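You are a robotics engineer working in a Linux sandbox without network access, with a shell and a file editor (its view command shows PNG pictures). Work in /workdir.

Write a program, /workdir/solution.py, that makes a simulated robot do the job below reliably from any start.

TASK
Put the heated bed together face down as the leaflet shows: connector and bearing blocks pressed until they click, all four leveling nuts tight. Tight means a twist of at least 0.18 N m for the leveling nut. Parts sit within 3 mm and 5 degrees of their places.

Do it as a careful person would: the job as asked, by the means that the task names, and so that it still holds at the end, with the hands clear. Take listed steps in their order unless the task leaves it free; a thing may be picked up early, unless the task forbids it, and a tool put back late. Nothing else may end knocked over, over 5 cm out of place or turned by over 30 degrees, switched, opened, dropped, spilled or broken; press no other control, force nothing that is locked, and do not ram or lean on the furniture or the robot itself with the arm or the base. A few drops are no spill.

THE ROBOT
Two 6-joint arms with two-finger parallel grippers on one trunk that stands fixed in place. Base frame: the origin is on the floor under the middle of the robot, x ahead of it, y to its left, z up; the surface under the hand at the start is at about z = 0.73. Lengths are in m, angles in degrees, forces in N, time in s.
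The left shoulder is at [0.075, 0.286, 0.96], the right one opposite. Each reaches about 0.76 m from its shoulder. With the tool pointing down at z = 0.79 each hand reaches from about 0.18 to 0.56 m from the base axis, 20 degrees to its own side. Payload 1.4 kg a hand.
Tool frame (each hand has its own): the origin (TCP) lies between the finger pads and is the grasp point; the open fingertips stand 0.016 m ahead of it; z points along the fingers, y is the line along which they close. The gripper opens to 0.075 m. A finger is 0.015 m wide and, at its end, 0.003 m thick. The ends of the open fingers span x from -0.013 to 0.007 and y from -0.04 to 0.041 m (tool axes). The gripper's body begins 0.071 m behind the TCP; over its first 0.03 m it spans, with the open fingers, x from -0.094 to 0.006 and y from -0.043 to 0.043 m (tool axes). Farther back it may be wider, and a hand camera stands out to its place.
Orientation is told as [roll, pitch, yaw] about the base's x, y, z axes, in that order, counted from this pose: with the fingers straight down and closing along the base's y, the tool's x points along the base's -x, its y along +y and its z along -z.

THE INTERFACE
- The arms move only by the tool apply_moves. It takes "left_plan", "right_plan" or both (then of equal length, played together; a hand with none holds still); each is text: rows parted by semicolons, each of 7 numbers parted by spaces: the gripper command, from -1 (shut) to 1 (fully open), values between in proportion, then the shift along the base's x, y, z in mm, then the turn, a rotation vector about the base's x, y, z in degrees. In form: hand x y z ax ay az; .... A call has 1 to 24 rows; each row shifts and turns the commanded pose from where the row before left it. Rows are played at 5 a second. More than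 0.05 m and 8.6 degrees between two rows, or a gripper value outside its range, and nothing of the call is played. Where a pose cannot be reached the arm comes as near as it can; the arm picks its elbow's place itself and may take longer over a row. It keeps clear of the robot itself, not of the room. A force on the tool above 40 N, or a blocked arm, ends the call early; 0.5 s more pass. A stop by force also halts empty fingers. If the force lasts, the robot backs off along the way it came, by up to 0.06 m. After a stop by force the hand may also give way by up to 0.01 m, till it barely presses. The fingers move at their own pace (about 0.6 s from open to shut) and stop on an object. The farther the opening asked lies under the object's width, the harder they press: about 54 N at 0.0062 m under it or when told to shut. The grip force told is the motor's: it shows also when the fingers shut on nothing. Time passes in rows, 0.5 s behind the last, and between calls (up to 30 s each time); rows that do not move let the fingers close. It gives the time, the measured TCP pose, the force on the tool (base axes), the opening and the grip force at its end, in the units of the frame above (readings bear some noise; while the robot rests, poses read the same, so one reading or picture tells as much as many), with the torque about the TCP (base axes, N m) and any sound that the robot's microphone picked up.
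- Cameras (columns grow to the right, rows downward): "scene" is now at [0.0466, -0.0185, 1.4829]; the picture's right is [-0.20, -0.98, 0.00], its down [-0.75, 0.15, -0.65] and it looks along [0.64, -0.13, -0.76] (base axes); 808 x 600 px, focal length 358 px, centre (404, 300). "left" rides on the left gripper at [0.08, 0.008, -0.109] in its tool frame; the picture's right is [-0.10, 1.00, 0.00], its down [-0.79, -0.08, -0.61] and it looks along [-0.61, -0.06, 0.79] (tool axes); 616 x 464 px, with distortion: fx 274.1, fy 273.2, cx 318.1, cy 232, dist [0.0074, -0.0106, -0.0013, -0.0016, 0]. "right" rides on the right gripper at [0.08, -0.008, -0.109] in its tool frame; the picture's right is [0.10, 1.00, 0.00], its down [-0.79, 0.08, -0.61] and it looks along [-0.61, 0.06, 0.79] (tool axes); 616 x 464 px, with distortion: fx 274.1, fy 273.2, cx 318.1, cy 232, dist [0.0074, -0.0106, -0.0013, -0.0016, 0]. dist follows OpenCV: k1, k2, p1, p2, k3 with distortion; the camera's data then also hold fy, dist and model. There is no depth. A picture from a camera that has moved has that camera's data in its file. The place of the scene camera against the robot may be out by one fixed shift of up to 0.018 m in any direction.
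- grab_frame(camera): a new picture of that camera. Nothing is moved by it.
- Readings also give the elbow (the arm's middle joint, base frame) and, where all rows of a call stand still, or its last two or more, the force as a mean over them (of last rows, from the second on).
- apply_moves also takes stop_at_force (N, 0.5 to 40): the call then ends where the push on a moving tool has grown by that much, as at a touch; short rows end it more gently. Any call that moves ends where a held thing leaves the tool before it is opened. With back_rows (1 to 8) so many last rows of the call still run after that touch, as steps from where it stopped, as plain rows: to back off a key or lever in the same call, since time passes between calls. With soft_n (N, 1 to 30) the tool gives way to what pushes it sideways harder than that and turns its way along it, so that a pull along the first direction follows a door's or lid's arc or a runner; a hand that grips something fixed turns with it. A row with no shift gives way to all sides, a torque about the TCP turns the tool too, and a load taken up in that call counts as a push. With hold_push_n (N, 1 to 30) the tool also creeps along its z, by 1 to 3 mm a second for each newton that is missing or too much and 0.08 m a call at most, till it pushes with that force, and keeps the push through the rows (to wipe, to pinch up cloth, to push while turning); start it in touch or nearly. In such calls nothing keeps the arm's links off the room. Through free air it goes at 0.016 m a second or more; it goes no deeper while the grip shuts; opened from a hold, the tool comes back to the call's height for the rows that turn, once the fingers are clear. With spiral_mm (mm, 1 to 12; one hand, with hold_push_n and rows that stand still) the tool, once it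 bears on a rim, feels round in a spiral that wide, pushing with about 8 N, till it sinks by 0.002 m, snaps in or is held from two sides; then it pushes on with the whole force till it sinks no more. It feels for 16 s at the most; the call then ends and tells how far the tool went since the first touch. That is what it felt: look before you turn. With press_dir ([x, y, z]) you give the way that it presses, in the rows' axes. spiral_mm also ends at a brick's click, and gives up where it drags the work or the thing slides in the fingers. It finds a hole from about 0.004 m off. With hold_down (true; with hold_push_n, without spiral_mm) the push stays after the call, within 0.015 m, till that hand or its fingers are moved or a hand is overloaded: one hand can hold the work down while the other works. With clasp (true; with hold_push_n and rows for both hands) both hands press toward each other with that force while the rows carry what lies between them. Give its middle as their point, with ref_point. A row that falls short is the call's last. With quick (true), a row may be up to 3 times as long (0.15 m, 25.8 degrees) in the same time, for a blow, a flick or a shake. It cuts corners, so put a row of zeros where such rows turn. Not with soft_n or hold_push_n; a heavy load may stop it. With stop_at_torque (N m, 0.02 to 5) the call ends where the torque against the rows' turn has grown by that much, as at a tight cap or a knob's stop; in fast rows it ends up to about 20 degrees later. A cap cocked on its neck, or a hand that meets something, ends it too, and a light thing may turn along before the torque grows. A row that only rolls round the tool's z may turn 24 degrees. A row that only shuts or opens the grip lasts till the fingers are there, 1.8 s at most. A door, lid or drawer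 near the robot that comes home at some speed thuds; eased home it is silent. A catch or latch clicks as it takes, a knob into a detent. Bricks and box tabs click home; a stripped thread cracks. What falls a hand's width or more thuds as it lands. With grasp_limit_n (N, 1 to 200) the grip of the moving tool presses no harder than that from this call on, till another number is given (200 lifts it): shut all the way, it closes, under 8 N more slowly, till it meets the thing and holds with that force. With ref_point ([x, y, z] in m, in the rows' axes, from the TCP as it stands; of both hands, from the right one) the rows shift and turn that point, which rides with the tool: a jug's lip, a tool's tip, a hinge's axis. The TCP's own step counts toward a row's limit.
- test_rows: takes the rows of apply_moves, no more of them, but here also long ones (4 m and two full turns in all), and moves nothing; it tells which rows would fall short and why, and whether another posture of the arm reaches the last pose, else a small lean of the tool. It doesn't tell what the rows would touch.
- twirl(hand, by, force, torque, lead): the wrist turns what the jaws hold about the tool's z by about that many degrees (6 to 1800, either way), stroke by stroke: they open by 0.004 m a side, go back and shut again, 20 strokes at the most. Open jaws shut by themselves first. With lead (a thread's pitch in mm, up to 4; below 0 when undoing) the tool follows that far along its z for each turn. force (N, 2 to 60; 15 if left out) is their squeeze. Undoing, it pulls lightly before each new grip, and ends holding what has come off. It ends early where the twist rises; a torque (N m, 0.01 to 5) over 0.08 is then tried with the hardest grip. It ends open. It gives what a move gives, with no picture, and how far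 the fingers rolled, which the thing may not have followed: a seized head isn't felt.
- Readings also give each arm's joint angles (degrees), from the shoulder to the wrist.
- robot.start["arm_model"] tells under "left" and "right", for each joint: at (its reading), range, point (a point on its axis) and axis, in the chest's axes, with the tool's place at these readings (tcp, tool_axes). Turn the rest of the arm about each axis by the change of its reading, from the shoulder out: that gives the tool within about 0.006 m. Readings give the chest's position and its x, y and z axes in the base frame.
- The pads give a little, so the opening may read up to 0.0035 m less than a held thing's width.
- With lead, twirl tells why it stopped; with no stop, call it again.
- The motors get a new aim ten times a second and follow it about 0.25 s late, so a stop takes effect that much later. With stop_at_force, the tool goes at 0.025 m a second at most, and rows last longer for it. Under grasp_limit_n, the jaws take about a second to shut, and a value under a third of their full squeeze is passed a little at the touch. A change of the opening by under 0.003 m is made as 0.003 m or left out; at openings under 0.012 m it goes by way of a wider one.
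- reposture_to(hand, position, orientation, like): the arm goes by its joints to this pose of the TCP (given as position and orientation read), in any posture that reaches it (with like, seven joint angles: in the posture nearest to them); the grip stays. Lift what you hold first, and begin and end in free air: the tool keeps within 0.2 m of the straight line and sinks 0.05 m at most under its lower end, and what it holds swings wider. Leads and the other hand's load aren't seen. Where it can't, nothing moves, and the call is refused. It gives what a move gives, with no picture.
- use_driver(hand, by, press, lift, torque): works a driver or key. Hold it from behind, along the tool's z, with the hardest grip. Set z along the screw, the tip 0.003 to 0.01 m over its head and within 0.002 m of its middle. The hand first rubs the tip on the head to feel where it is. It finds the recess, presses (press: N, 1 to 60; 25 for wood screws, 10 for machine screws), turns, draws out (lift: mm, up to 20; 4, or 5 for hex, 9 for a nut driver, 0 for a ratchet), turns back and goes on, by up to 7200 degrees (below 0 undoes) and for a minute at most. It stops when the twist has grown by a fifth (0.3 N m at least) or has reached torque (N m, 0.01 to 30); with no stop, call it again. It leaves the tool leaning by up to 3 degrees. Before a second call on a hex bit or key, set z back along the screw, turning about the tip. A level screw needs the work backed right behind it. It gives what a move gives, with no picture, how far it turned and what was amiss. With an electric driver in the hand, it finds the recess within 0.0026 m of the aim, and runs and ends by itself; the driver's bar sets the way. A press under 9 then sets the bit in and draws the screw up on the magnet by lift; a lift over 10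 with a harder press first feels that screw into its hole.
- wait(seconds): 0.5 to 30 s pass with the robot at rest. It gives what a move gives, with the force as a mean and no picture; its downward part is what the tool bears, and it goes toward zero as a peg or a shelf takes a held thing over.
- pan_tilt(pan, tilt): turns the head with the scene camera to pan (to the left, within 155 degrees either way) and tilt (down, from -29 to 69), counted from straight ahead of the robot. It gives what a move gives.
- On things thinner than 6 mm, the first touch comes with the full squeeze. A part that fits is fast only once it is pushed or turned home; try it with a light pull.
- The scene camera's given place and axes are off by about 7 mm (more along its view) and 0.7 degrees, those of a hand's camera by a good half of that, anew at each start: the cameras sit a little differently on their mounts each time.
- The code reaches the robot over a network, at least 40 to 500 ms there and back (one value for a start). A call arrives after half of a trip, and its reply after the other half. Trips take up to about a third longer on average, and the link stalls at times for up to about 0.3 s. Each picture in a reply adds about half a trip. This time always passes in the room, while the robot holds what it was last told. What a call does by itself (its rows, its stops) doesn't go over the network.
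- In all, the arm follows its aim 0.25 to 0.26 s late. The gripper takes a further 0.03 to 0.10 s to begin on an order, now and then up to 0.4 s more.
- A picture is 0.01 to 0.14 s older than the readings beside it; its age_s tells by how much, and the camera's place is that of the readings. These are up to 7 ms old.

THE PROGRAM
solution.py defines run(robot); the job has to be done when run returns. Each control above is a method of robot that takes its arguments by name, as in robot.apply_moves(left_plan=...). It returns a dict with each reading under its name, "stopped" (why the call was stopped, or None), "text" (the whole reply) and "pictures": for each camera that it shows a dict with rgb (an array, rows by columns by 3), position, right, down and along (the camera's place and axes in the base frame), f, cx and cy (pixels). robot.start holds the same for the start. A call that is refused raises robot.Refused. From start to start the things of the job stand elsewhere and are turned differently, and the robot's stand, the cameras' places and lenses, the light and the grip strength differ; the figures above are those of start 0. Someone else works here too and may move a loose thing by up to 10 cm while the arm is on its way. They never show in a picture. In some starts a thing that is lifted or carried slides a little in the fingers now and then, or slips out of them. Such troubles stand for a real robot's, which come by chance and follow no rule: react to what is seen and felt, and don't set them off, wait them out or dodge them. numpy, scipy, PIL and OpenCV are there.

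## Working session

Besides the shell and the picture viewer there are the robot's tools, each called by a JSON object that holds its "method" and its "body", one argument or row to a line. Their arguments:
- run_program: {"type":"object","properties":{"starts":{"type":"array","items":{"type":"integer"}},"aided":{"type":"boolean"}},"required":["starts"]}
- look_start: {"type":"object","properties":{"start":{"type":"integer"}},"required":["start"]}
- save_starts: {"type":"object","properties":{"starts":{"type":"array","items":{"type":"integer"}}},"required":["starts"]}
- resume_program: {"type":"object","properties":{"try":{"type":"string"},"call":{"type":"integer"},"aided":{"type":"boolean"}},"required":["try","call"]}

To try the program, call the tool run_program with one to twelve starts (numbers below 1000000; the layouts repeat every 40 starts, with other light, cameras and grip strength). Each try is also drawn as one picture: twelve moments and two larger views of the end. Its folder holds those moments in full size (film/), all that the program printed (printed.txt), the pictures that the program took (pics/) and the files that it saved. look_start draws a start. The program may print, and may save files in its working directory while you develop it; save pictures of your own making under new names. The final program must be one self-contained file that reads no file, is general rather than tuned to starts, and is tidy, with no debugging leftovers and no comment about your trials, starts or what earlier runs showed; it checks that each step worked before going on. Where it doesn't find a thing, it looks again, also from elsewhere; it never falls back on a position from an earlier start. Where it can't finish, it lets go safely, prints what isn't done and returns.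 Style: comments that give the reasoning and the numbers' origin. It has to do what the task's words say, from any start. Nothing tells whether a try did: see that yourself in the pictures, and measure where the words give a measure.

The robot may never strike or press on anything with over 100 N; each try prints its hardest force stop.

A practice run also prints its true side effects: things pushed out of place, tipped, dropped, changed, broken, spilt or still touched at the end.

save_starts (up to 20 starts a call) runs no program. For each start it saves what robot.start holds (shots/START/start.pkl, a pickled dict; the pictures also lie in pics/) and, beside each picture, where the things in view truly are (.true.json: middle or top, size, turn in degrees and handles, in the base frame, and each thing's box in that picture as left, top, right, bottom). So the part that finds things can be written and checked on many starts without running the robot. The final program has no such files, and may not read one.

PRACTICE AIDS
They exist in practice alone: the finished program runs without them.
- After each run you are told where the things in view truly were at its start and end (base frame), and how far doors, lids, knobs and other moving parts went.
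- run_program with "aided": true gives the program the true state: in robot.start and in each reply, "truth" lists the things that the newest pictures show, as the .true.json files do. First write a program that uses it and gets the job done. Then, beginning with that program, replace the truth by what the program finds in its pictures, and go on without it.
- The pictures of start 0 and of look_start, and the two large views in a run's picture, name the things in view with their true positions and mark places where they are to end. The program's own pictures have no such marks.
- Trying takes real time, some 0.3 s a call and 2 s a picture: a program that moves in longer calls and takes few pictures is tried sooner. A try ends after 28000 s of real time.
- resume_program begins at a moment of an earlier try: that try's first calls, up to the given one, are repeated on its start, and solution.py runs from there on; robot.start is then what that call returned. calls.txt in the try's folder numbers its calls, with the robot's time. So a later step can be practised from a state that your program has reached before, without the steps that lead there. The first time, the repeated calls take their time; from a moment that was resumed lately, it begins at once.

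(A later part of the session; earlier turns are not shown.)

```bash
cd /workdir; cat src/20_arm.py src/30_plate.py
```

```text
# ---------------------------------------------------------------------------
# The arm. Sizes and ranges are those of robot.start["arm_model"]. The six joints
# are: swing, shoulder, elbow, wrist pitch, wrist side and roll.
# ---------------------------------------------------------------------------

SIDES = ("left", "right")
ARM_BASE = {"left": np.array([0.06, 0.3, 0.96]), "right": np.array([0.06, -0.3, 0.96])}
SHOULDER_OUT, UPPER_ARM, WRIST_LINK = 0.02, 0.264, 0.074
FOREARM, ELBOW_BEND = math.hypot(0.245, 0.06), math.atan2(0.06, 0.245)
WRIST_TO_TCP = np.array([0.044, 0.0, 0.1663])
POINTING_DOWN = np.diag([-1.0, 1.0, -1.0])
# The ranges less some 5 degrees, which commands need to overcome friction; the elbow
# also keeps 18 degrees from being straight, where a pose no longer tells the joints.
JOINT_LOW, JOINT_HIGH = rad([-140, -80, 32, -82, -82, -113]), rad([140, 112, 165, 82, 82, 113])
LINK_MASSES = (1.47, 0.98, 0.47, 0.4, 0.75)  # kg, typical of such an arm; only their ratios matter
FULL_OPENING = 75 * MM


def chain(side, q):
    """The tool's pose, and each joint's axis and a point on it."""
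    swing = rot_z(q[0])
    shoulder = ARM_BASE[side] + swing[:, 0] * SHOULDER_OUT
    elbow = shoulder + (swing @ rot_y(q[1]))[:, 2] * UPPER_ARM
    pitch = elbow + (swing @ rot_y(q[1] + q[2] - ELBOW_BEND))[:, 2] * FOREARM
    pitched = swing @ rot_y(q[1] + q[2] + q[3] - np.pi)
    wrist = pitch - pitched[:, 2] * WRIST_LINK
    leaned = pitched @ rot_x(q[4])
    R = leaned @ rot_z(q[5]) @ POINTING_DOWN
    axes = np.array([UP, swing[:, 1], swing[:, 1], swing[:, 1], pitched[:, 0], leaned[:, 2]])
    return pose(R, wrist + R @ WRIST_TO_TCP), axes, np.array([ARM_BASE[side], shoulder, elbow, pitch, wrist, wrist])


def jacobian(side, q):
    T, axes, points = chain(side, q)
    return np.vstack([np.cross(axes, T[:3, 3] - points).T, axes.T])


def joints_for(side, T):
    """The joints that give this pose (elbow up), or None if it is too far away."""
    x, y, z = T[:3, 3] - T[:3, :3] @ WRIST_TO_TCP - ARM_BASE[side]
    swing = math.atan2(y, x)
    R = rot_z(-swing) @ T[:3, :3] @ POINTING_DOWN
    pitch, lean = math.atan2(R[0, 2], R[2, 2]), -math.asin(min(1.0, max(-1.0, R[1, 2])))
    r, z = math.hypot(x, y) - SHOULDER_OUT + WRIST_LINK * math.sin(pitch), z + WRIST_LINK * math.cos(pitch)
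    c = (r * r + z * z - UPPER_ARM ** 2 - FOREARM ** 2) / (2 * UPPER_ARM * FOREARM)
    if abs(c) > 1:
        return None
    bend = math.acos(c)
    shoulder = math.atan2(r, z) - math.atan2(FOREARM * math.sin(bend), UPPER_ARM + FOREARM * c)
    elbow = bend + ELBOW_BEND
    return np.array([swing, shoulder, elbow, pitch + np.pi - shoulder - elbow, lean, math.atan2(R[1, 0], R[1, 1])])


def weight_torques(side, q):
    """The torque that the arm's own weight puts on each joint."""
    T, axes, points = chain(side, q)
    centres = [*(points[1:4] + points[2:5]) / 2, points[4], points[4] + T[:3, :3] @ (0.01, 0, 0.07)]
    torques = np.zeros(6)
    for last, (mass, centre) in enumerate(zip(LINK_MASSES, centres), 2):
        arm = centre - points[:last]
        torques[:last] += 9.81 * mass * (arm[:, 0] * axes[:last, 1] - arm[:, 1] * axes[:last, 0])
    return torques


def read_tool(side, reply):
    roll, pitch, yaw = rad(reply[side + "_orientation"])
    return pose(rot_z(yaw) @ rot_y(pitch) @ rot_x(roll) @ POINTING_DOWN, reply[side + "_position"])


def read_joints(side, reply):
    """Joints and pose are both told rounded (0.1 degree, 0.1 mm); together they tell the joints finer."""
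    j, sign = rad(reply[side + "_joint angles"]), 1 if side == "right" else -1
    q = np.array([sign * j[0], j[1], j[3], j[4], -sign * (j[5] - np.pi / 2), -sign * j[6]])
    weight = np.array([rad(0.04) / (0.1 * MM)] * 3 + [0.8] * 3)
    J, gap = jacobian(side, q) * weight[:, None], difference(read_tool(side, reply), chain(side, q)[0]) * weight
    return q + np.linalg.solve(J.T @ J + np.eye(6), J.T @ gap)


# The links are not quite where the motors tell. What is unknown about that, as one vector for each arm:
OFFSET, SAG, PLAY, STAND, MOUNT = (slice(i, i + 6) for i in range(0, 30, 6))
ARM_GUESS = np.concatenate([np.zeros(6),                                # each joint's zero
                            rad([0, 0.04, 0.04, 0.28, 0.8, 0]),         # its sag for 1 N m
                            rad([0.18, 0.07, 0.02, 0.02, 0.08, 0.03]),  # half its play
                            rad([0, 0, 0, 0, -0.8, 0]),                 # how the robot stands
                            np.zeros(6)])                               # how the camera sits
ARM_DOUBT = np.concatenate([rad([0.8, 0.8, 0.8, 2.5, 2.5, 2.5]),
                            rad([1e-4, 0.02, 0.03, 0.1, 0.3, 1e-4]),
                            rad([0.08, 0.05, 0.04, 0.04, 0.06, 0.04]),
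                            [5 * MM, 5 * MM, 10 * MM], rad([0.4, 0.6, 1e-3]),
                            [3 * MM, 3 * MM, 6 * MM], rad([0.4, 0.4, 0.4])])

# Dry friction, per joint: by LAG a moving joint trails its command when it comes to rest. A joint at
# rest does not follow small commands at all, but a pulse of one row moves it by
# PULSE_GAIN * (height - PULSE_FLOOR), give or take PULSE_SCATTER. That allows steps of half a mm.
LAG = rad([0.25, 1.3, 0.9, 0.8, 0.5, 0.6])
STIFFNESS = np.array([80, 80, 80, 10, 10, 7])  # N m for each radian between command and joint
PULSE_FLOOR = rad([0.8, 2.45, 1.6, 1.1, 0.9, 1.0])
PULSE_GAIN = np.array([0.4, 0.55, 0.5, 0.36, 0.32, 0.33])
PULSE_SCATTER = rad([0.1, 0.11, 0.25, 0.09, 0.04, 0.08])


def quietest_step(J, miss):
    """The step against this miss by those joints that promise the least error: each one that is moved adds its
    scatter, and a small lean of the tool is a good price for a quiet wrist joint doing a big one's work."""
    levers, best = (J * J).sum(0), (np.inf, None)
    for used in (list(c) for n in range(1, 6) for c in itertools.combinations((0, 2, 3, 4, 5), n)):
        step = np.zeros(6)
        step[used] = np.linalg.solve(J[:, used].T @ J[:, used] + np.diag(0.02 * levers[used]), J[:, used].T @ miss)
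        error = ((miss - J @ step) ** 2).sum() + (levers * (PULSE_SCATTER ** 2 + 0.04 * step ** 2))[used].sum()
        best = min(best, (error, step), key=lambda b: b[0])
    return best[1]


class Arm:
    """One arm: its readings, its command, and what is known about where it truly is."""

    def __init__(self, robot, side):
        self.robot, self.side, self.errors = robot, side, ARM_GUESS.copy()
        self.reply = robot.start
        self.q, self.slack = read_joints(side, robot.start), np.zeros(6)
        self.command, self.grip = read_tool(side, robot.start), 1.0
        self.mount = inverse(self.command) @ View(robot.start["pictures"][side]).pose
        self.floor = np.array([PULSE_FLOOR, PULSE_FLOOR])  # for pulses down and up; learnt on the way
        self.heard, self.calibrated, self.adrift = "", False, False

    def reading(self, name):
        return self.reply[f"{self.side}_{name}"]

    @property
    def opening(self):
        return self.reading("opening")

    def state(self, q=None):
        """All that the true pose depends on besides the errors."""
        q = self.q if q is None else q
        return q, weight_torques(self.side, q), self.slack

    def stand(self, errors):
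        return moved(pose(p=ARM_BASE[self.side]), errors[STAND]) @ pose(p=-ARM_BASE[self.side])

    def tool(self, state=None, errors=None):
        """Where the tool truly is."""
        q, torques, slack = state or self.state()
        e = self.errors if errors is None else errors
        return self.stand(e) @ chain(self.side, q + e[OFFSET] + e[SAG] * torques - e[PLAY] * slack)[0]

    def camera(self, state=None, errors=None):
        e = self.errors if errors is None else errors
        return self.tool(state, e) @ self.mount @ moved(np.eye(4), e[MOUNT])

    def solve(self, T, spare=0.0):
        """The readings at which the tool is truly at T (play aside), or None if out of reach."""
        true = joints_for(self.side, inverse(self.stand(self.errors)) @ T)
        if true is None:
            return None
        q = true - self.errors[OFFSET]
        if (q < JOINT_LOW + spare).any() or (q > JOINT_HIGH - spare).any():
            return None
        return q - self.errors[SAG] * weight_torques(self.side, q)

    def note(self, reply, way=()):
        """Takes a reply in. way: the joints passed, which tell on which side of its play each joint ends."""
        q = read_joints(self.side, reply)
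        play = np.maximum(self.errors[PLAY], rad(0.01))
        for step in np.diff([self.q, *way, q], axis=0):
            self.slack = np.clip(self.slack + step / play, -1, 1)
        self.q, self.reply = q, reply
        self.heard += " " + reply["text"].lower()

    def play(self, commands, way=(), **options):
        """Plays joint commands as rows. True if all ran; else the command is set anew where the arm is."""
        rows = []
        for q in commands:
            T = chain(self.side, q)[0]
            step = difference(T, self.command)
            parts = int(max(norm(step[:3]) / 0.049, norm(step[3:]) / rad(8.5))) + 1
            rows += [np.r_[self.grip, step[:3] / MM / parts, deg(step[3:]) / parts]] * parts
            self.command = T
        for first in range(0, len(rows), 24):
            plan = ";".join(" ".join(f"{v:.5f}" for v in row) for row in rows[first:first + 24])
            reply = self.robot.apply_moves(**{self.side + "_plan": plan}, **options)
            self.note(reply, way if first + 24 >= len(rows) and not reply["stopped"] else ())
            if reply["stopped"]:
                self.command, self.adrift = read_tool(self.side, reply), True
                return False
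        return True

    def anchor(self, q):
        """Rows are steps from the robot's own command, which it shifts after a stop or a row that fell short.
        Only reposture_to sets it outright. For free air."""
        self.command = chain(self.side, q)[0]
        R = self.command[:3, :3] @ POINTING_DOWN
        angles = deg([math.atan2(R[2, 1], R[2, 2]), -math.asin(R[2, 0]), heading(R)])
        self.note(self.robot.reposture_to(hand=self.side, position=self.command[:3, 3].tolist(),
                                          orientation=angles.tolist()))
        self.adrift = False

    def glide(self, way, **options):
        """Runs through these joints, one a row. The commands lead by the lag, so that the arm keeps to the way."""
        way = np.array([*way, way[-1]])
        lead, commands = np.zeros(6), []
        for step, q in zip(np.diff([self.q, *way], axis=0), way):
            lead = np.clip(lead + step / rad(0.25), -1, 1)
            commands.append(q + LAG * lead)
        return self.play(commands, way[:-3], **options)

    def pulse(self, step):
        """Moves the joints by about that step (2 degrees at most) and leaves the motors without strain."""
        start, slack, up, active = self.q, self.slack, (step > 0).astype(int), step != 0
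        floor = self.floor[up, np.arange(6)]
        if not self.play([start, start + np.sign(step) * floor + step / PULSE_GAIN, start]):
            return False
        self.slack = np.where(active, self.slack, slack)  # what the other joints' readings did is noise
        # Friction differs with posture and load, so the floor is set right by what came of the pulse.
        done = (self.q - start) * np.sign(step)
        short = np.where(done < rad(0.03), np.maximum(np.abs(step), rad(0.15)), np.abs(step) - done) / PULSE_GAIN
        trust = 0.4 / (1 + np.abs(step) / rad(0.5))
        self.floor[up, np.arange(6)] = np.clip(floor + active * trust * short, 0.5 * PULSE_FLOOR, 1.8 * PULSE_FLOOR)
        return True

    def levers(self, point):
        """How each joint moves a point given in the tool's axes."""
        J = jacobian(self.side, self.q)
        J[:3] += np.cross(J[3:].T, self.tool()[:3, :3] @ point).T
        return J

    def gap(self, T, point):
        """The motion from where the tool is to T, as that of a point given in the tool's axes."""
        return difference(T @ pose(p=point), self.tool() @ pose(p=point))

    def aim(self, T, point, within, heights, pulses=8):
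        """Pulses the tool to a place between these heights over T, from which the shoulder alone brings it to T.
        A single joint's way is the only one that friction cannot bend. within: the allowed miss across, in
        lean and in turn. True if that was reached."""
        scale = np.array(within)[[0, 0, 0, 1, 1, 2]]
        for left in range(pulses, -1, -1):
            J, gap = self.levers(point), self.gap(T, point)
            lowered = (np.eye(6) - np.outer(J[:, 1], np.eye(6)[2]) / J[2, 1]) / scale[:, None]
            miss, step = lowered @ gap, np.zeros(6)
            if max(norm(miss[:2]), norm(miss[3:5]), abs(miss[5])) > 1:
                step = quietest_step(lowered @ J, miss)
                step += np.maximum(self.errors[PLAY], 0) * (np.sign(step) - self.slack) * (step != 0)
            height = J[2] @ step - gap[2]
            if not heights[0] < height < heights[1]:
                step[1] = (np.mean(heights) - height) / J[2, 1]
            if not step.any():
                return True
            if not left or not self.pulse(step * min(1.0, rad(2) / np.abs(step).max())):
                return False

    def lower(self, depth, point):
        """Lets the shoulder alone take the point down by that much, or press with 0.4 N for each mm left."""
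        command = self.q + np.eye(6)[1] * (LAG[1] - depth / self.levers(point)[2, 1])
        self.play([command + np.eye(6)[1] * max(0, self.q[1] + 2 * LAG[1] - command[1]), command, command])
        return command

    def wobble(self, command, size):
        """The soft wrist joints strain round in a circle about the command, twice. A part that bears on the
        flank of a round tip slides downhill more easily than uphill, so this works it onto the peg."""
        turns = np.arange(12) * np.pi / 3
        sway = np.c_[np.zeros((12, 3)), np.cos(turns), np.sin(turns), np.sin(turns / 2)]
        self.play([*(command + sway * (LAG + size * np.array([0, 0, 0, 1, 0.7, 0.5]))), command])

    def push(self, forces, point, q):
        """From the joints q, bears straight down at the point with these forces, one a row: each joint is
        commanded ahead by what its spring needs for its share, and by its friction."""
        torques = -np.outer(forces, self.levers(point)[2])
        return self.play(q + torques / STIFFNESS + LAG * np.clip(torques / (LAG * STIFFNESS), -1, 1))

    def set_opening(self, opening, **options):
        """Works the fingers while the arm stands still; three rows, as they take 0.6 s and may begin late."""
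        self.grip = float(np.clip(2 * opening / FULL_OPENING - 1, -1, 1))
        self.play([self.q] * 4, **options)


# ---------------------------------------------------------------------------
# The plate as a gauge. Its bright rim is a square of known size, so each picture
# of it tells where the camera is. A Kalman filter learns from that both where the
# plate lies and by how much each arm's readings are off.
# ---------------------------------------------------------------------------

RIM_HALF = 74 * MM  # to the middle of the bright line, which is 2 mm wide
RIM_OUT = np.repeat([rot_z(k * np.pi / 2)[:, 0] for k in range(4)], 48, axis=0)
RIM_ALONG = np.cross(UP, RIM_OUT)
RIM = RIM_OUT * RIM_HALF + RIM_ALONG * np.tile(np.linspace(-70, 70, 48), 4)[:, None] * MM
# What the arm's model leaves unexplained in a camera's pose.
POSE_NOISE = np.diag([(0.2 * MM) ** 2] * 3 + [rad(0.08) ** 2] * 3)


def plate_contrast(view, poses, sigma):
    """For poses of the plate in the camera's axes: how far it is colourless inside and board or table outside."""
    green, value = view.greenness(), view.rgb.max(2)
    board = ramp(green, 0.05, 0.15)
    level = np.median(value[green > 0.15]) if (green > 0.15).any() else 100.0
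    ground = blurred(np.maximum(board, ramp(value / level, 1.0, 1.3)).astype(np.float32), sigma)
    rim, out = RIM[2::4], RIM_OUT[2::4]
    points = np.vstack([rim - 5 * MM * out, rim + 7 * MM * out - 6 * MM * UP])
    pixels = view.lens(points @ poses[:, :3, :3].transpose(0, 2, 1) + poses[:, None, :3, 3])
    seen, level = view.shows(pixels), sample(ground, pixels)
    return ((level[:, len(rim):] - level[:, :len(rim)]) * (seen[:, len(rim):] & seen[:, :len(rim)])).mean(1)


def search_plate(view):
    """The plate's pose, but for quarter turns, from a picture of the whole table; and how clearly it shows."""
    def best(xs, ys, turns):
        poses = np.array([pose(rot_z(turn), (x, y, PLATE_Z)) for turn in turns for x in xs for y in ys])
        scores = plate_contrast(view, inverse(view.pose) @ poses, 1.5)
        return poses[scores.argmax()], scores.max()

    T, _ = best(np.arange(0.25, 0.78, 0.01), np.arange(-0.4, 0.4, 0.01), rad(np.arange(0, 90, 10)))
    near = np.arange(-5, 6) * 2 * MM
    return best(T[0, 3] + near, T[1, 3] + near, heading(T) + rad(np.arange(-8, 9, 2)))


def socket_side(view, T):
    """A score for each quarter turn of T: the white lettering lies opposite the white socket."""
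    x, y = np.meshgrid(np.arange(-28, 28.1, 1.0), np.arange(50, 66, 1.0))
    strip = np.stack([x, y, 0 * x], -1).reshape(-1, 3) * MM
    ends = np.abs(strip[:, 0]) > 18 * MM
    white, scores = view.rgb.min(2), []
    for k in range(4):
        turned = T @ pose(rot_z(k * np.pi / 2))
        socket = sample(white, view.project(apply(turned, strip + 6 * MM * UP)))
        letters = sample(white, view.project(apply(turned, -strip)))
        scores.append(socket[~ends].mean() - socket[ends].mean() + letters[ends].mean())
    return np.array(scores)


def rim_points(view, T, reach, hidden):
    """Looks for the bright line within reach (pixels) of where T puts it: model points, pixels, normals."""
    pixels = view.lens(apply(T, RIM))
    normals = unit(view.lens(apply(T, RIM + MM * RIM_ALONG)) - pixels) @ [[0, -1], [1, 0]]
    across = ((view.lens(apply(T, RIM + MM * RIM_OUT)) - pixels) * normals).sum(1)
    normals *= np.sign(across)[:, None]
    s = np.arange(-reach - 7, reach + 7.01, 0.25)
    profiles = sample(view.rgb[..., ::2].min(2), pixels[:, None] + normals[:, None] * s[:, None], cv2.INTER_CUBIC)
    slope = np.gradient(cv2.GaussianBlur(profiles, (9, 1), 1.5), axis=1)
    half = np.round(np.clip(np.abs(across), 0.9, 5) * 4).astype(int)[:, None]
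    middles, rows = np.flatnonzero(np.abs(s) <= reach), np.arange(len(RIM))[:, None]
    strength = np.minimum(slope[rows, middles - half], -1.5 * slope[rows, middles + half])
    middle, offset = middles[strength.argmax(1)][:, None], 0
    for sign in (1, -1):  # the line's middle lies halfway between its rising and its falling flank
        window = middle - sign * half + np.arange(-3, 4)
        peak = window[rows, (sign * slope[rows, window]).argmax(1)[:, None]]
        a, b, c = (sign * slope[rows, peak + np.arange(-1, 2)]).T
        offset += (s[peak[:, 0]] + 0.25 * np.clip(0.5 * (a - c) / np.minimum(a - 2 * b + c, -1e-6), -1, 1)) / 2
    visible = view.shows(pixels) & ~hidden
    found = visible & (strength.max(1) > 1)
    return RIM[found], (pixels + normals * offset[:, None])[found], normals[found], visible.sum()


def fit_pose(expected, doubt, step, groups, sigma, rounds=3):
    """Robust Gauss-Newton for the small motion of a thing from its expected pose, with covariance doubt.
    groups: (view, camera from outer axes, model points, pixels, normals). Gives motion, covariance, residuals."""
    prior = np.linalg.inv(doubt)
    for _ in range(rounds):
        T, rows, gaps = moved(expected, step), [], []
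        for view, into, points, pixels, normals in groups:
            arms = points @ T[:3, :3].T
            local = apply(into, arms + T[:3, 3])
            gaps.append(((view.lens(local) - pixels) * normals).sum(1))
            n = normals * view.focal / local[:, 2:]
            pull = np.c_[n, -(n * local[:, :2]).sum(1) / local[:, 2]] @ into[:3, :3]
            rows.append(np.hstack([pull, np.cross(arms, pull)]))
        J, gaps = np.vstack(rows), np.concatenate(gaps)
        weights = (0.7 * sigma * (1 + (gaps / sigma) ** 2)) ** -2
        covariance = np.linalg.inv(J.T @ (J * weights[:, None]) + prior)
        step = step - covariance @ (J.T @ (weights * gaps) + prior @ step)
    return step, covariance, gaps


def draw_plate(view, expected, doubt):
    """Where the plate is too uncertain to look for a thin line: draws poses, and narrows down on those that
    fit the colours. Gives the plate's motion from its expected pose."""
    random, step, spread = np.random.default_rng(0), np.zeros(6), doubt
    for sigma in (8, 6, 4, 3, 2, 2):
        steps = step + random.normal(size=(600, 6)) @ np.linalg.cholesky(spread * 2).T
        scores = plate_contrast(view, np.array([moved(expected, s) for s in steps]), sigma)
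        scores -= 0.002 * (steps @ np.linalg.inv(doubt) * steps).sum(1)
        elite = steps[np.argsort(-scores)[:25]]
        step, spread = elite.mean(0), np.cov(elite.T) + 0.02 * spread
    return step


def rim_hidden(T, covers):
    """The rim points that the camera sees at under 15 degrees (they glare) or behind one of the covers,
    which are (shape, pose on the plate). T: the plate in the camera's axes."""
    eye = inverse(T)[:3, 3]
    hidden = unit(eye - RIM)[:, 2] < math.sin(rad(15))
    for shape, place in covers:
        hidden |= shape.hides(apply(inverse(place), RIM), apply(inverse(place), eye), 1.5 * MM)
    return hidden


def fit_plate(view, expected, doubt, covers, step, widest):
    """Fits the rim, beginning at that motion from its expected pose (camera's axes). Gives the motion, its
    covariance, and the share and number of the visible rim points that agree."""
    hidden = rim_hidden(moved(expected, step), covers)
    for reach, sigma in ((widest, 0.4 * widest), (0.6 * widest, 0.2 * widest), (3, 0.7), (2, 0.35)):
        *found, visible = rim_points(view, moved(expected, step), reach, hidden)
        step, covariance, gaps = fit_pose(expected, doubt, step, [(view, np.eye(4), *found)], sigma)
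    agree = (np.abs(gaps) < 0.5).sum()
    return step, covariance, agree / max(visible, 1), agree


class Gauge:
    """The filter. Its state: the errors of the left arm, of the right arm, and the plate's x, y and turn."""

    def __init__(self, arms, plate):
        self.arms, self.plate = arms, plate
        self.forget()

    def forget(self):
        self.covariance = np.diag(np.r_[ARM_DOUBT, ARM_DOUBT, 0, 0, 0] ** 2)
        self.loosen(12 * MM, rad(3))

    def loosen(self, shift, turn):
        """The plate may have been moved by about that much."""
        self.covariance[-3:, -3:] += np.diag([shift ** 2, shift ** 2, turn ** 2])

    def update(self, arm, view, covers=(), strained=False):
        """Learns from a hand camera's picture and sets the picture's pose. Gives the number of rim points that
        were used: 0 if too little of the rim is in view, None if the rim is not where it should be."""
        def seen_from_camera(change):
            plate = moved(self.plate, np.array([change[-3], change[-2], 0, 0, 0, change[-1]]))
            return inverse(arm.camera(view.state, arm.errors + change[:30])) @ plate

        expected = seen_from_camera(np.zeros(33))
        first = 30 * SIDES.index(arm.side)
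        C = np.zeros((6, 63))
        C[:, np.r_[first:first + 30, 60:63]] = np.transpose(
            [difference(seen_from_camera(change), expected) for change in np.eye(33) * 1e-6]) / 1e-6
        lever = np.eye(6)  # the camera's own small turns show as shifts of the plate
        lever[:3, 3:] = np.cross(expected[:3, 3] - (0, 0, 0.13), np.eye(3))
        doubt = C @ self.covariance @ C.T + lever @ POSE_NOISE @ lever.T * (60 if strained else 1)
        view.pose = self.plate @ inverse(expected)
        if (view.shows(view.lens(apply(expected, RIM))) & ~rim_hidden(expected, covers)).sum() < 30:
            return 0
        blur = math.sqrt(np.trace(doubt[:3, :3])) * view.focal[0] / norm(expected[:3, 3])  # in pixels
        fits = [fit_plate(view, expected, doubt, covers, np.zeros(6), np.clip(3 * blur, 4, 10))]
        if blur > 3 and (fits[0][2] < 0.8 or fits[0][3] < 100):
            fits.append(fit_plate(view, expected, doubt, covers, draw_plate(view, expected, doubt), 10))
        step, covariance, share, agree = max(fits, key=lambda fit: fit[3])
        if share < 0.5 or agree < 15 or step @ np.linalg.solve(doubt, step) > 60:
            return None
        if strained:
            view.pose = self.plate @ inverse(moved(expected, step))
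            return agree
        gain = self.covariance @ C.T @ np.linalg.inv(doubt)
        change = gain @ step
        self.covariance -= gain @ (doubt - covariance) @ gain.T
        self.covariance = (self.covariance + self.covariance.T) / 2
        for i, side in enumerate(SIDES):
            self.arms[side].errors += change[30 * i:30 * i + 30]
        self.plate = moved(self.plate, np.array([change[-3], change[-2], 0, 0, 0, change[-1]]))
        view.pose = self.plate @ inverse(moved(expected, step))
        return agree
```

```bash
cd /workdir; cat src/40_finding.py src/50_moves.py
```

```text
# ---------------------------------------------------------------------------
# Finding the parts: first as spots in a view from above that is put together
# from several pictures, then exactly, by fitting their edges.
# ---------------------------------------------------------------------------

CELL = 2.5 * MM
MAP_X, MAP_Y = np.meshgrid(np.arange(0.17, 0.84, CELL), np.arange(-0.6, 0.6, CELL), indexing="ij")


def from_above(views, heights, images):
    """Lays images(view), a list of them, onto the table's map and averages over the views, the sharper ones
    counting more. Gives the maps, and where any view saw the table."""
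    points = np.stack([MAP_X, MAP_Y, heights + 0 * MAP_X], -1).astype(np.float32)
    total, weights = 0, 0
    for view in views:
        pixels, ray = view.project(points).astype(np.float32), view.eye - points
        distance = np.linalg.norm(ray, axis=-1)
        weight = view.shows(pixels) * (ray[..., 2] / distance) ** 3 / distance
        total = total + np.array([sample(image.astype(np.float32), pixels) for image in images(view)]) * weight
        weights = weights + weight
    return (total / np.maximum(weights, 1e-9)).astype(np.float32), weights > 0.2


def outline_match(image, shape, turns, band):
    """The pose on the map where the image is highest in a band within the shape's outline and lowest in one
    around it, and that contrast."""
    n = int((shape.radius + band) / CELL) + 2
    best, cells = (-np.inf, None), np.stack(np.mgrid[-n:n + 1, -n:n + 1], -1).reshape(-1, 2) * CELL
    for turn in turns:
        points = np.c_[cells, np.full(len(cells), shape.corners[:, 2].min() + 2 * MM)] @ rot_z(turn)
        inside = (shape.distance(points) < 0).reshape(2 * n + 1, -1).astype(np.uint8)
        square = np.ones((2 * round(band / CELL) + 1,) * 2, np.uint8)
        inner, outer = inside - cv2.erode(inside, square), cv2.dilate(inside, square) - inside
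        scores = cv2.filter2D(image, -1, (inner / inner.sum() - outer / outer.sum()).astype(np.float32))
        i = np.unravel_index(scores.argmax(), scores.shape)
        best = max(best, (scores[i], pose(rot_z(turn), (MAP_X[i], MAP_Y[i], BOARD_Z))), key=lambda b: b[0])
    return best[::-1]


def find_board(views):
    (green,), _ = from_above(views, BOARD_Z, lambda view: [ramp(view.greenness(), 0.05, 0.15)])
    T, _ = outline_match(green, BOARD, rad(np.arange(0, 180, 4)), 25 * MM)
    return outline_match(green, BOARD, heading(T) + rad(np.arange(-4, 4.1, 0.4)), 8 * MM)[0]


def ground(board, points):
    """The height of the board or the table under these points."""
    local = apply(inverse(board), points)
    return np.where((np.abs(local[..., :2]) < BOARD.corners[:, :2].max(0)).all(-1), BOARD_Z, TABLE_Z)


def spots(views, board, kinds):
    """For each kind, the places that have its colour and size, as (strength, point), the clearest first."""
    def images(view):
        red, blue, light = view.colours
        return [view.tint(kind) for kind in kinds] + [ramp(blue + 0.15 * red, 0.1, -0.2) * ramp(red, 0.3, 0.5), light]

    def disc(image, inner, outer):
        distance = np.hypot(*np.mgrid[-16:17, -16:17]) * CELL
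        kernel = ((distance >= inner) & (distance < outer)).astype(np.float32)
        return cv2.filter2D(image, -1, kernel / kernel.sum())

    heights = ground(board, np.stack([MAP_X, MAP_Y, 0 * MAP_X], -1)) + 10 * MM
    (*maps, brass, light), seen = from_above(views, heights, images)
    # Just behind the board stands the leaflet, with pictures of all the parts.
    local = apply(inverse(board), np.stack([MAP_X, MAP_Y, 0 * MAP_X], -1))
    seen &= local[..., 1] * np.sign(board[0, 1]) < 0.165
    found = {}
    for kind, image in zip(kinds, maps):
        if kind is CARRIAGE:
            T, contrast = outline_match(image * seen, kind.shape, rad(np.arange(0, 180, 5)), 10 * MM)
            found[kind] = [(contrast, T[:3, 3] + 12 * MM * UP)]
            continue
        around = disc(image, 1.3 * kind.spot, 2 * kind.spot)
        strength = disc(image, 0, kind.spot) - 1.5 * around
        if kind is NUT:  # shadows are dark, too, but have no brass in the middle
            strength = (strength + around) * ramp(disc(brass, 0, 7 * MM) - disc(brass, 9 * MM, 16 * MM), -0.03, 0.1)
        if kind is CONNECTOR:  # on the white table only its shading gives it away
            even = cv2.medianBlur(np.clip(light * 100 + 128, 0, 255).astype(np.uint8), 21) / 100 - 1.28
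            uneven = np.minimum(np.abs(light - even), 0.3).astype(np.float32)
            shading = disc(uneven, 0, 1.3 * kind.spot) - disc(uneven, 2 * kind.spot, 3 * kind.spot)
            strength = np.maximum(strength, 4 * shading * ramp(disc(image, 0, 1.5 * kind.spot), 0.5, 0.8))
        strength = strength * seen
        peaks = np.argwhere((strength >= cv2.dilate(strength, np.ones((11, 11)))) & (strength > 0.08))
        found[kind] = sorted(((strength[i, j], np.array([MAP_X[i, j], MAP_Y[i, j], heights[i, j]])) for i, j in peaks),
                             key=lambda spot: -spot[0])
    return found


class Sight:
    """One picture, prepared for fitting one kind of part. blockers: (shape, pose) of what may hide it."""

    def __init__(self, view, kind, blockers=()):
        self.view, self.shape, self.blockers = view, kind.shape, blockers
        self.tint = view.tint(kind).astype(np.float32)
        self.near_tint = 0.3 + 0.7 * cv2.dilate(self.tint, np.ones((5, 5)))
        smooth = blurred(view.rgb, 0.6)
        self.slopes = [cv2.Sobel(smooth, -1, dx, 1 - dx, scale=1 / 8) for dx in (1, 0)]

    def edges(self, T):
        """The edge points in sight, with their pixels and normals; and which lie on the outline, where the
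        normal points outwards."""
        view, eye = self.view, apply(inverse(T), self.view.eye)
        points, tangents = self.shape.edges(eye)
        world = apply(T, points)
        pixels = view.project(world)
        keep = view.shows(pixels) & ~self.shape.hides(points, eye, -0.15 * MM)
        for shape, place in self.blockers:
            keep &= ~shape.hides(apply(inverse(place), world), apply(inverse(place), view.eye), -0.3 * MM)
        points, tangents, pixels = points[keep], tangents[keep], pixels[keep]
        rays = unit(points - eye)
        sideways = unit(np.cross(rays, tangents))
        normals = unit(view.project(apply(T, points + 0.1 * MM * tangents)) - pixels) @ [[0, -1], [1, 0]]
        normals *= np.sign(((view.project(apply(T, points + 0.1 * MM * sideways)) - pixels) * normals).sum(1))[:, None]
        left, right = (self.shape.hides(points + s * MM * sideways + 0.2 * rays, eye, 0) for s in (1, -1))
        normals[left & ~right] *= -1
        return points, pixels, normals, left != right

    def crossing(self, pixels, normals):
        """How strongly the colour changes across these edges and not along them, 0 to 1."""
        gx, gy = (sample(slope, pixels) for slope in self.slopes)
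        nx, ny = normals[..., :1], normals[..., 1:]
        across, along = np.linalg.norm(gx * nx + gy * ny, axis=-1), np.linalg.norm(gx * ny - gy * nx, axis=-1)
        return np.maximum(across - along, 0) / (across + 12) * sample(self.near_tint, pixels)

    def match(self, T, shifts):
        """How well the part at T fits the picture for each of these shifts in pixels, about 0 to 1."""
        _, pixels, normals, outline = self.edges(T)
        if outline.sum() < 8:
            return np.zeros(len(shifts))
        if len(shifts) > 1:
            pixels, normals, outline = (a[::len(a) // 70 + 1] for a in (pixels, normals, outline))
        at = pixels + shifts[:, None]
        inside, outside = (sample(self.tint, (at + s * normals)[:, outline]) for s in (-2.5, 2.5))
        return self.crossing(at, normals).mean(1) + 0.3 * (inside - 0.7 * outside).mean(1)

    def edge_points(self, T, reach):
        """For each edge point, the clearest change of colour within reach pixels; as a group for fit_pose."""
        points, pixels, normals, _ = self.edges(T)
        s = np.arange(-reach - 0.75, reach + 0.76, 0.25)
        at = pixels[:, None] + normals[:, None] * s[:, None]
        profiles = sample(self.view.rgb, at, cv2.INTER_CUBIC)
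        slope = np.linalg.norm(profiles[:, 4:] - profiles[:, :-4], axis=2)
        a, b, c = slope[:, :-2], slope[:, 1:-1], slope[:, 2:]
        worth = ((b >= a) & (b > c) & (b > 7)) * np.sqrt(b) * np.exp(-(s[3:-3] / reach) ** 2)
        worth = worth * sample(self.near_tint, at[:, 3:-3])
        pick = np.arange(len(points)), worth.argmax(1)
        offset = s[3:-3][pick[1]] + 0.125 * (a - c)[pick] / np.minimum((a - 2 * b + c)[pick], -1e-6)
        found = worth[pick] > 0
        targets = pixels + normals * offset[:, None]
        return self.view, inverse(self.view.pose), points[found], targets[found], normals[found]


def refine(sights, expected, doubt, start=None, reaches=(4, 3, 2, 1.5, 1.5)):
    """The pose that fits the edges best, given its expected value and covariance (about the part's middle);
    and how well it fits."""
    middle = pose(p=sights[0].shape.centre)
    step = np.zeros(6) if start is None else difference(start @ middle, expected @ middle)
    for reach in reaches:
        T = moved(expected @ middle, step) @ inverse(middle)
        groups = [sight.edge_points(T, reach) for sight in sights]
        groups = [(view, into, points - middle[:3, 3], *rest) for view, into, points, *rest in groups]
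        step, _, _ = fit_pose(expected @ middle, doubt, step, groups, reach / 3, rounds=2)
    T = moved(expected @ middle, step) @ inverse(middle)
    return T, np.mean([sight.match(T, np.zeros((1, 2)))[0] for sight in sights])


def spread(shift, turn, axes=np.eye(3)):
    """A pose's covariance from its doubts along and about these axes, in mm and degrees."""
    A = np.kron(np.eye(2), axes)
    return A @ np.diag(np.r_[np.multiply(shift, (MM,) * 3), rad(np.multiply(turn, (1,) * 3))] ** 2) @ A.T


def likely_poses(sights, turns, point, reach, count):
    """Tries the part in each of these turns within reach of the point. Gives the best few poses."""
    centre, tried = sights[0].shape.centre, []
    for R in turns:
        T, score = pose(R, point - R @ centre), 0
        normal, wanted = np.diag([1e-3, 1e-3, 0.02]), np.zeros(3)  # with one picture, the height stays
        for sight in sights:
            size = sight.view.pixel_size(point)
            steps = np.arange(-reach / size, reach / size + 1, 2)
            shifts = np.stack(np.meshgrid(steps, steps), -1).reshape(-1, 2)
            scores = sight.match(T, shifts)
            score += scores.max()
            J = (sight.view.project(point + MM * np.eye(3)) - sight.view.project(point)).T / MM * size
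            normal, wanted = normal + J.T @ J, wanted + J.T @ shifts[scores.argmax()] * size
        tried.append((score, shifted(T, np.linalg.solve(normal, wanted))))
    best = []
    for _, T in sorted(tried, key=lambda t: -t[0]):
        if len(best) < count and all(norm(difference(T, other)[3:]) > rad(16) for other in best):
            best.append(T)
    return best


def board_edge(board, point):
    """How far the point lies outside the board's nearest edge, and that edge's outward direction."""
    local = apply(inverse(board), point)[:2]
    beyond = np.abs(local) - BOARD.corners[:, :2].max(0)
    axis = beyond.argmax()
    return beyond[axis], board[:3, axis] * np.sign(local[axis])


def lowest(kind, T):
    return apply(T, kind.shape.corners)[:, 2].min()


def fit_part(kind, views, board, point, blockers=()):
    """The pose of a part that lies near the point, and how well that fits the pictures."""
    sights = [Sight(view, kind, blockers) for view in views]
    beyond, outward = board_edge(board, point)
    leans = [0, 18, 36] if abs(beyond) < kind.shape.radius + 6 * MM and kind is not CARRIAGE else [0]
    turns = []
    for rest in kind.rests:
        span = kind.period if abs(rest[2, 2]) > 0.99 else 2 * np.pi if kind.period else np.pi
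        for turn in np.arange(0, max(span, 1e-6), min(rad(15), 4 * MM / kind.shape.radius)):
            turns += [rot(np.cross(UP, outward) * rad(lean)) @ rot_z(turn) @ rest for lean in leans]
    fits = [refine(sights, T, spread(4, 12)) for T in likely_poses(sights, turns, point, 11 * MM, 6)]
    T, score = max(fits, key=lambda fit: fit[1])
    # What all but lies flat does lie flat, and then the fit has only three unknowns.
    for rest in kind.rests:
        up = T[:3, :3] @ rest[2]
        if not kind.period and abs(rest[2, 2]) < 0.5:  # a round part may lie on any line of its side
            up = unit(UP - T[:3, 2] * T[2, 2])
        if angle_between(up, UP) < rad(7):
            flat = pose(turn_onto(up, UP) @ T[:3, :3])
            flat = shifted(flat, apply(T, kind.shape.centre) - apply(flat, kind.shape.centre))
            sink = ground(board, apply(flat, kind.shape.centre)) - lowest(kind, flat)
            if abs(sink) < 2.5 * MM:
                flat = shifted(flat, sink * UP)
            return refine(sights, flat, spread((2, 2, 0.7), (0.3, 0.3, 5)), reaches=(2, 1.5, 1.5))
    return T, score


# ---------------------------------------------------------------------------
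# Getting about. One arm works at a time while the other waits at its side.
# ---------------------------------------------------------------------------

# The assembly's top is at 0.795; nothing else on the table is as tall.
SAFE_Z = 0.812
# The plate that carries both arms: it reaches 0.16 m ahead, at a height of 0.89 m.
STAND_FRONT, STAND_HALF_WIDTH, STAND_TOP = 0.19, 0.47, 0.93


def tool_axes(azimuth, tilt, lean=0.0):
    """Fingers down with the camera looking towards azimuth, then tilted that way, then leaned sideways."""
    return rot_z(azimuth) @ rot_y(-tilt) @ rot_x(lean) @ POINTING_DOWN


def bearing(arm, point):
    return math.atan2(point[1] - ARM_BASE[arm.side][1], point[0] - ARM_BASE[arm.side][0])


def hand_points(T, opening=FULL_OPENING):
    return apply(T, gripper_points(round(opening / MM))[0])


def hits_stand(points):
    return ((points[:, 0] < STAND_FRONT) & (np.abs(points[:, 1]) < STAND_HALF_WIDTH) & (points[:, 2] < STAND_TOP)).any()


def eased(n):
    """n shares of a way that begins and ends gently."""
    t = np.arange(1, n + 1) / n
    return 0.5 * t + 0.5 * t * t * (3 - 2 * t)


def line(arm, goal, step=12 * MM):
    """The joints along a straight way of the tool, or None if part of it is out of reach."""
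    start = arm.tool()
    gap = difference(goal, start)
    n = int(max(norm(gap[:3]) / step, norm(gap[3:]) / rad(6))) + 1
    way = [arm.solve(moved(start, gap * t), -rad(2)) for t in eased(n)]
    return None if any(q is None for q in way) else way


def travel(arm, q, load=np.zeros((0, 3))):
    """Goes to these joints over the top of everything. load: the corners of what is held, in the tool's axes."""
    points = np.vstack([gripper_points(round(arm.opening / MM))[0], load])

    def lifted(q, z):
        """The shoulder is drawn back until the hand is high enough, which no reach can hinder."""
        for _ in range(4):
            T = arm.tool(arm.state(q))
            world = apply(T, points)
            short = max(z - world[:, 2].min(), 0.02 * hits_stand(world))
            if short < 2 * MM:
                break
            q = q - np.eye(6)[1] * short / max(0.2, norm((T[:3, 3] - ARM_BASE[arm.side])[:2]))
        return q

    def risen(q):
        """The way straight up from these joints to the safe height."""
        T = arm.tool(arm.state(q))
        rise = SAFE_Z - apply(T, points)[:, 2].min()
        n = int(rise / (15 * MM)) + 1 if rise > 4 * MM else 0
        way = [arm.solve(shifted(T, UP * rise * t), -rad(4)) for t in eased(n)]
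        return [q] + [p for p in way if p is not None]

    up, down = risen(arm.q), risen(q)[::-1]
    gap = down[0] - up[-1]
    shift = difference(chain(arm.side, down[0])[0], chain(arm.side, up[-1])[0])
    n = int(max(np.abs(gap).max() / rad(6), norm(shift[:3]) / 0.03, norm(shift[3:]) / rad(6))) + 1
    across = [lifted(up[-1] + gap * t, SAFE_Z) for t in eased(n)]
    if not arm.glide(up[1:] + across + down[1:] + [q]):
        raise Trouble(f"the {arm.side} arm was stopped on its way: {arm.reply['stopped']}")
    if arm.adrift or (np.abs(arm.q - q) > 1.5 * LAG + rad(0.5)).any():
        arm.anchor(q)


def park(arm):
    """Beside the table's near corner, out of the scene camera's way and of the other arm's."""
    out = 1 if arm.side == "left" else -1
    q = arm.solve(pose(tool_axes(out * rad(15), 0), (0.29, out * 0.43, 0.96)))
    if np.abs(q - arm.q).max() > rad(5):
        travel(arm, q)


def viewpoints(arm, point, below=0.0):
    """Joints and camera poses that show the point from the safe height, level with the fingertips in the
    picture or that angle below them."""
    out = []
    for turn, tilt in itertools.product(rad(np.arange(-75, 76, 25)), rad(np.arange(-24, 41, 8))):
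        T = pose(tool_axes(bearing(arm, point) + turn, tilt))
        eye = (T @ arm.mount)[:3, 3]
        ray = rot(T[:3, 1] * below) @ unit(-eye)
        nearest = (SAFE_Z + 2 * MM - hand_points(T)[:, 2].min() + eye[2] - point[2]) / max(-ray[2], 0.05)
        for distance in (nearest, nearest + 0.04, nearest + 0.09):
            there = shifted(T, point - distance * ray - eye)
            q = arm.solve(there)
            if distance < 0.42 and q is not None and not hits_stand(hand_points(there)):
                out.append((q, there @ arm.mount))
                break
    return out
```

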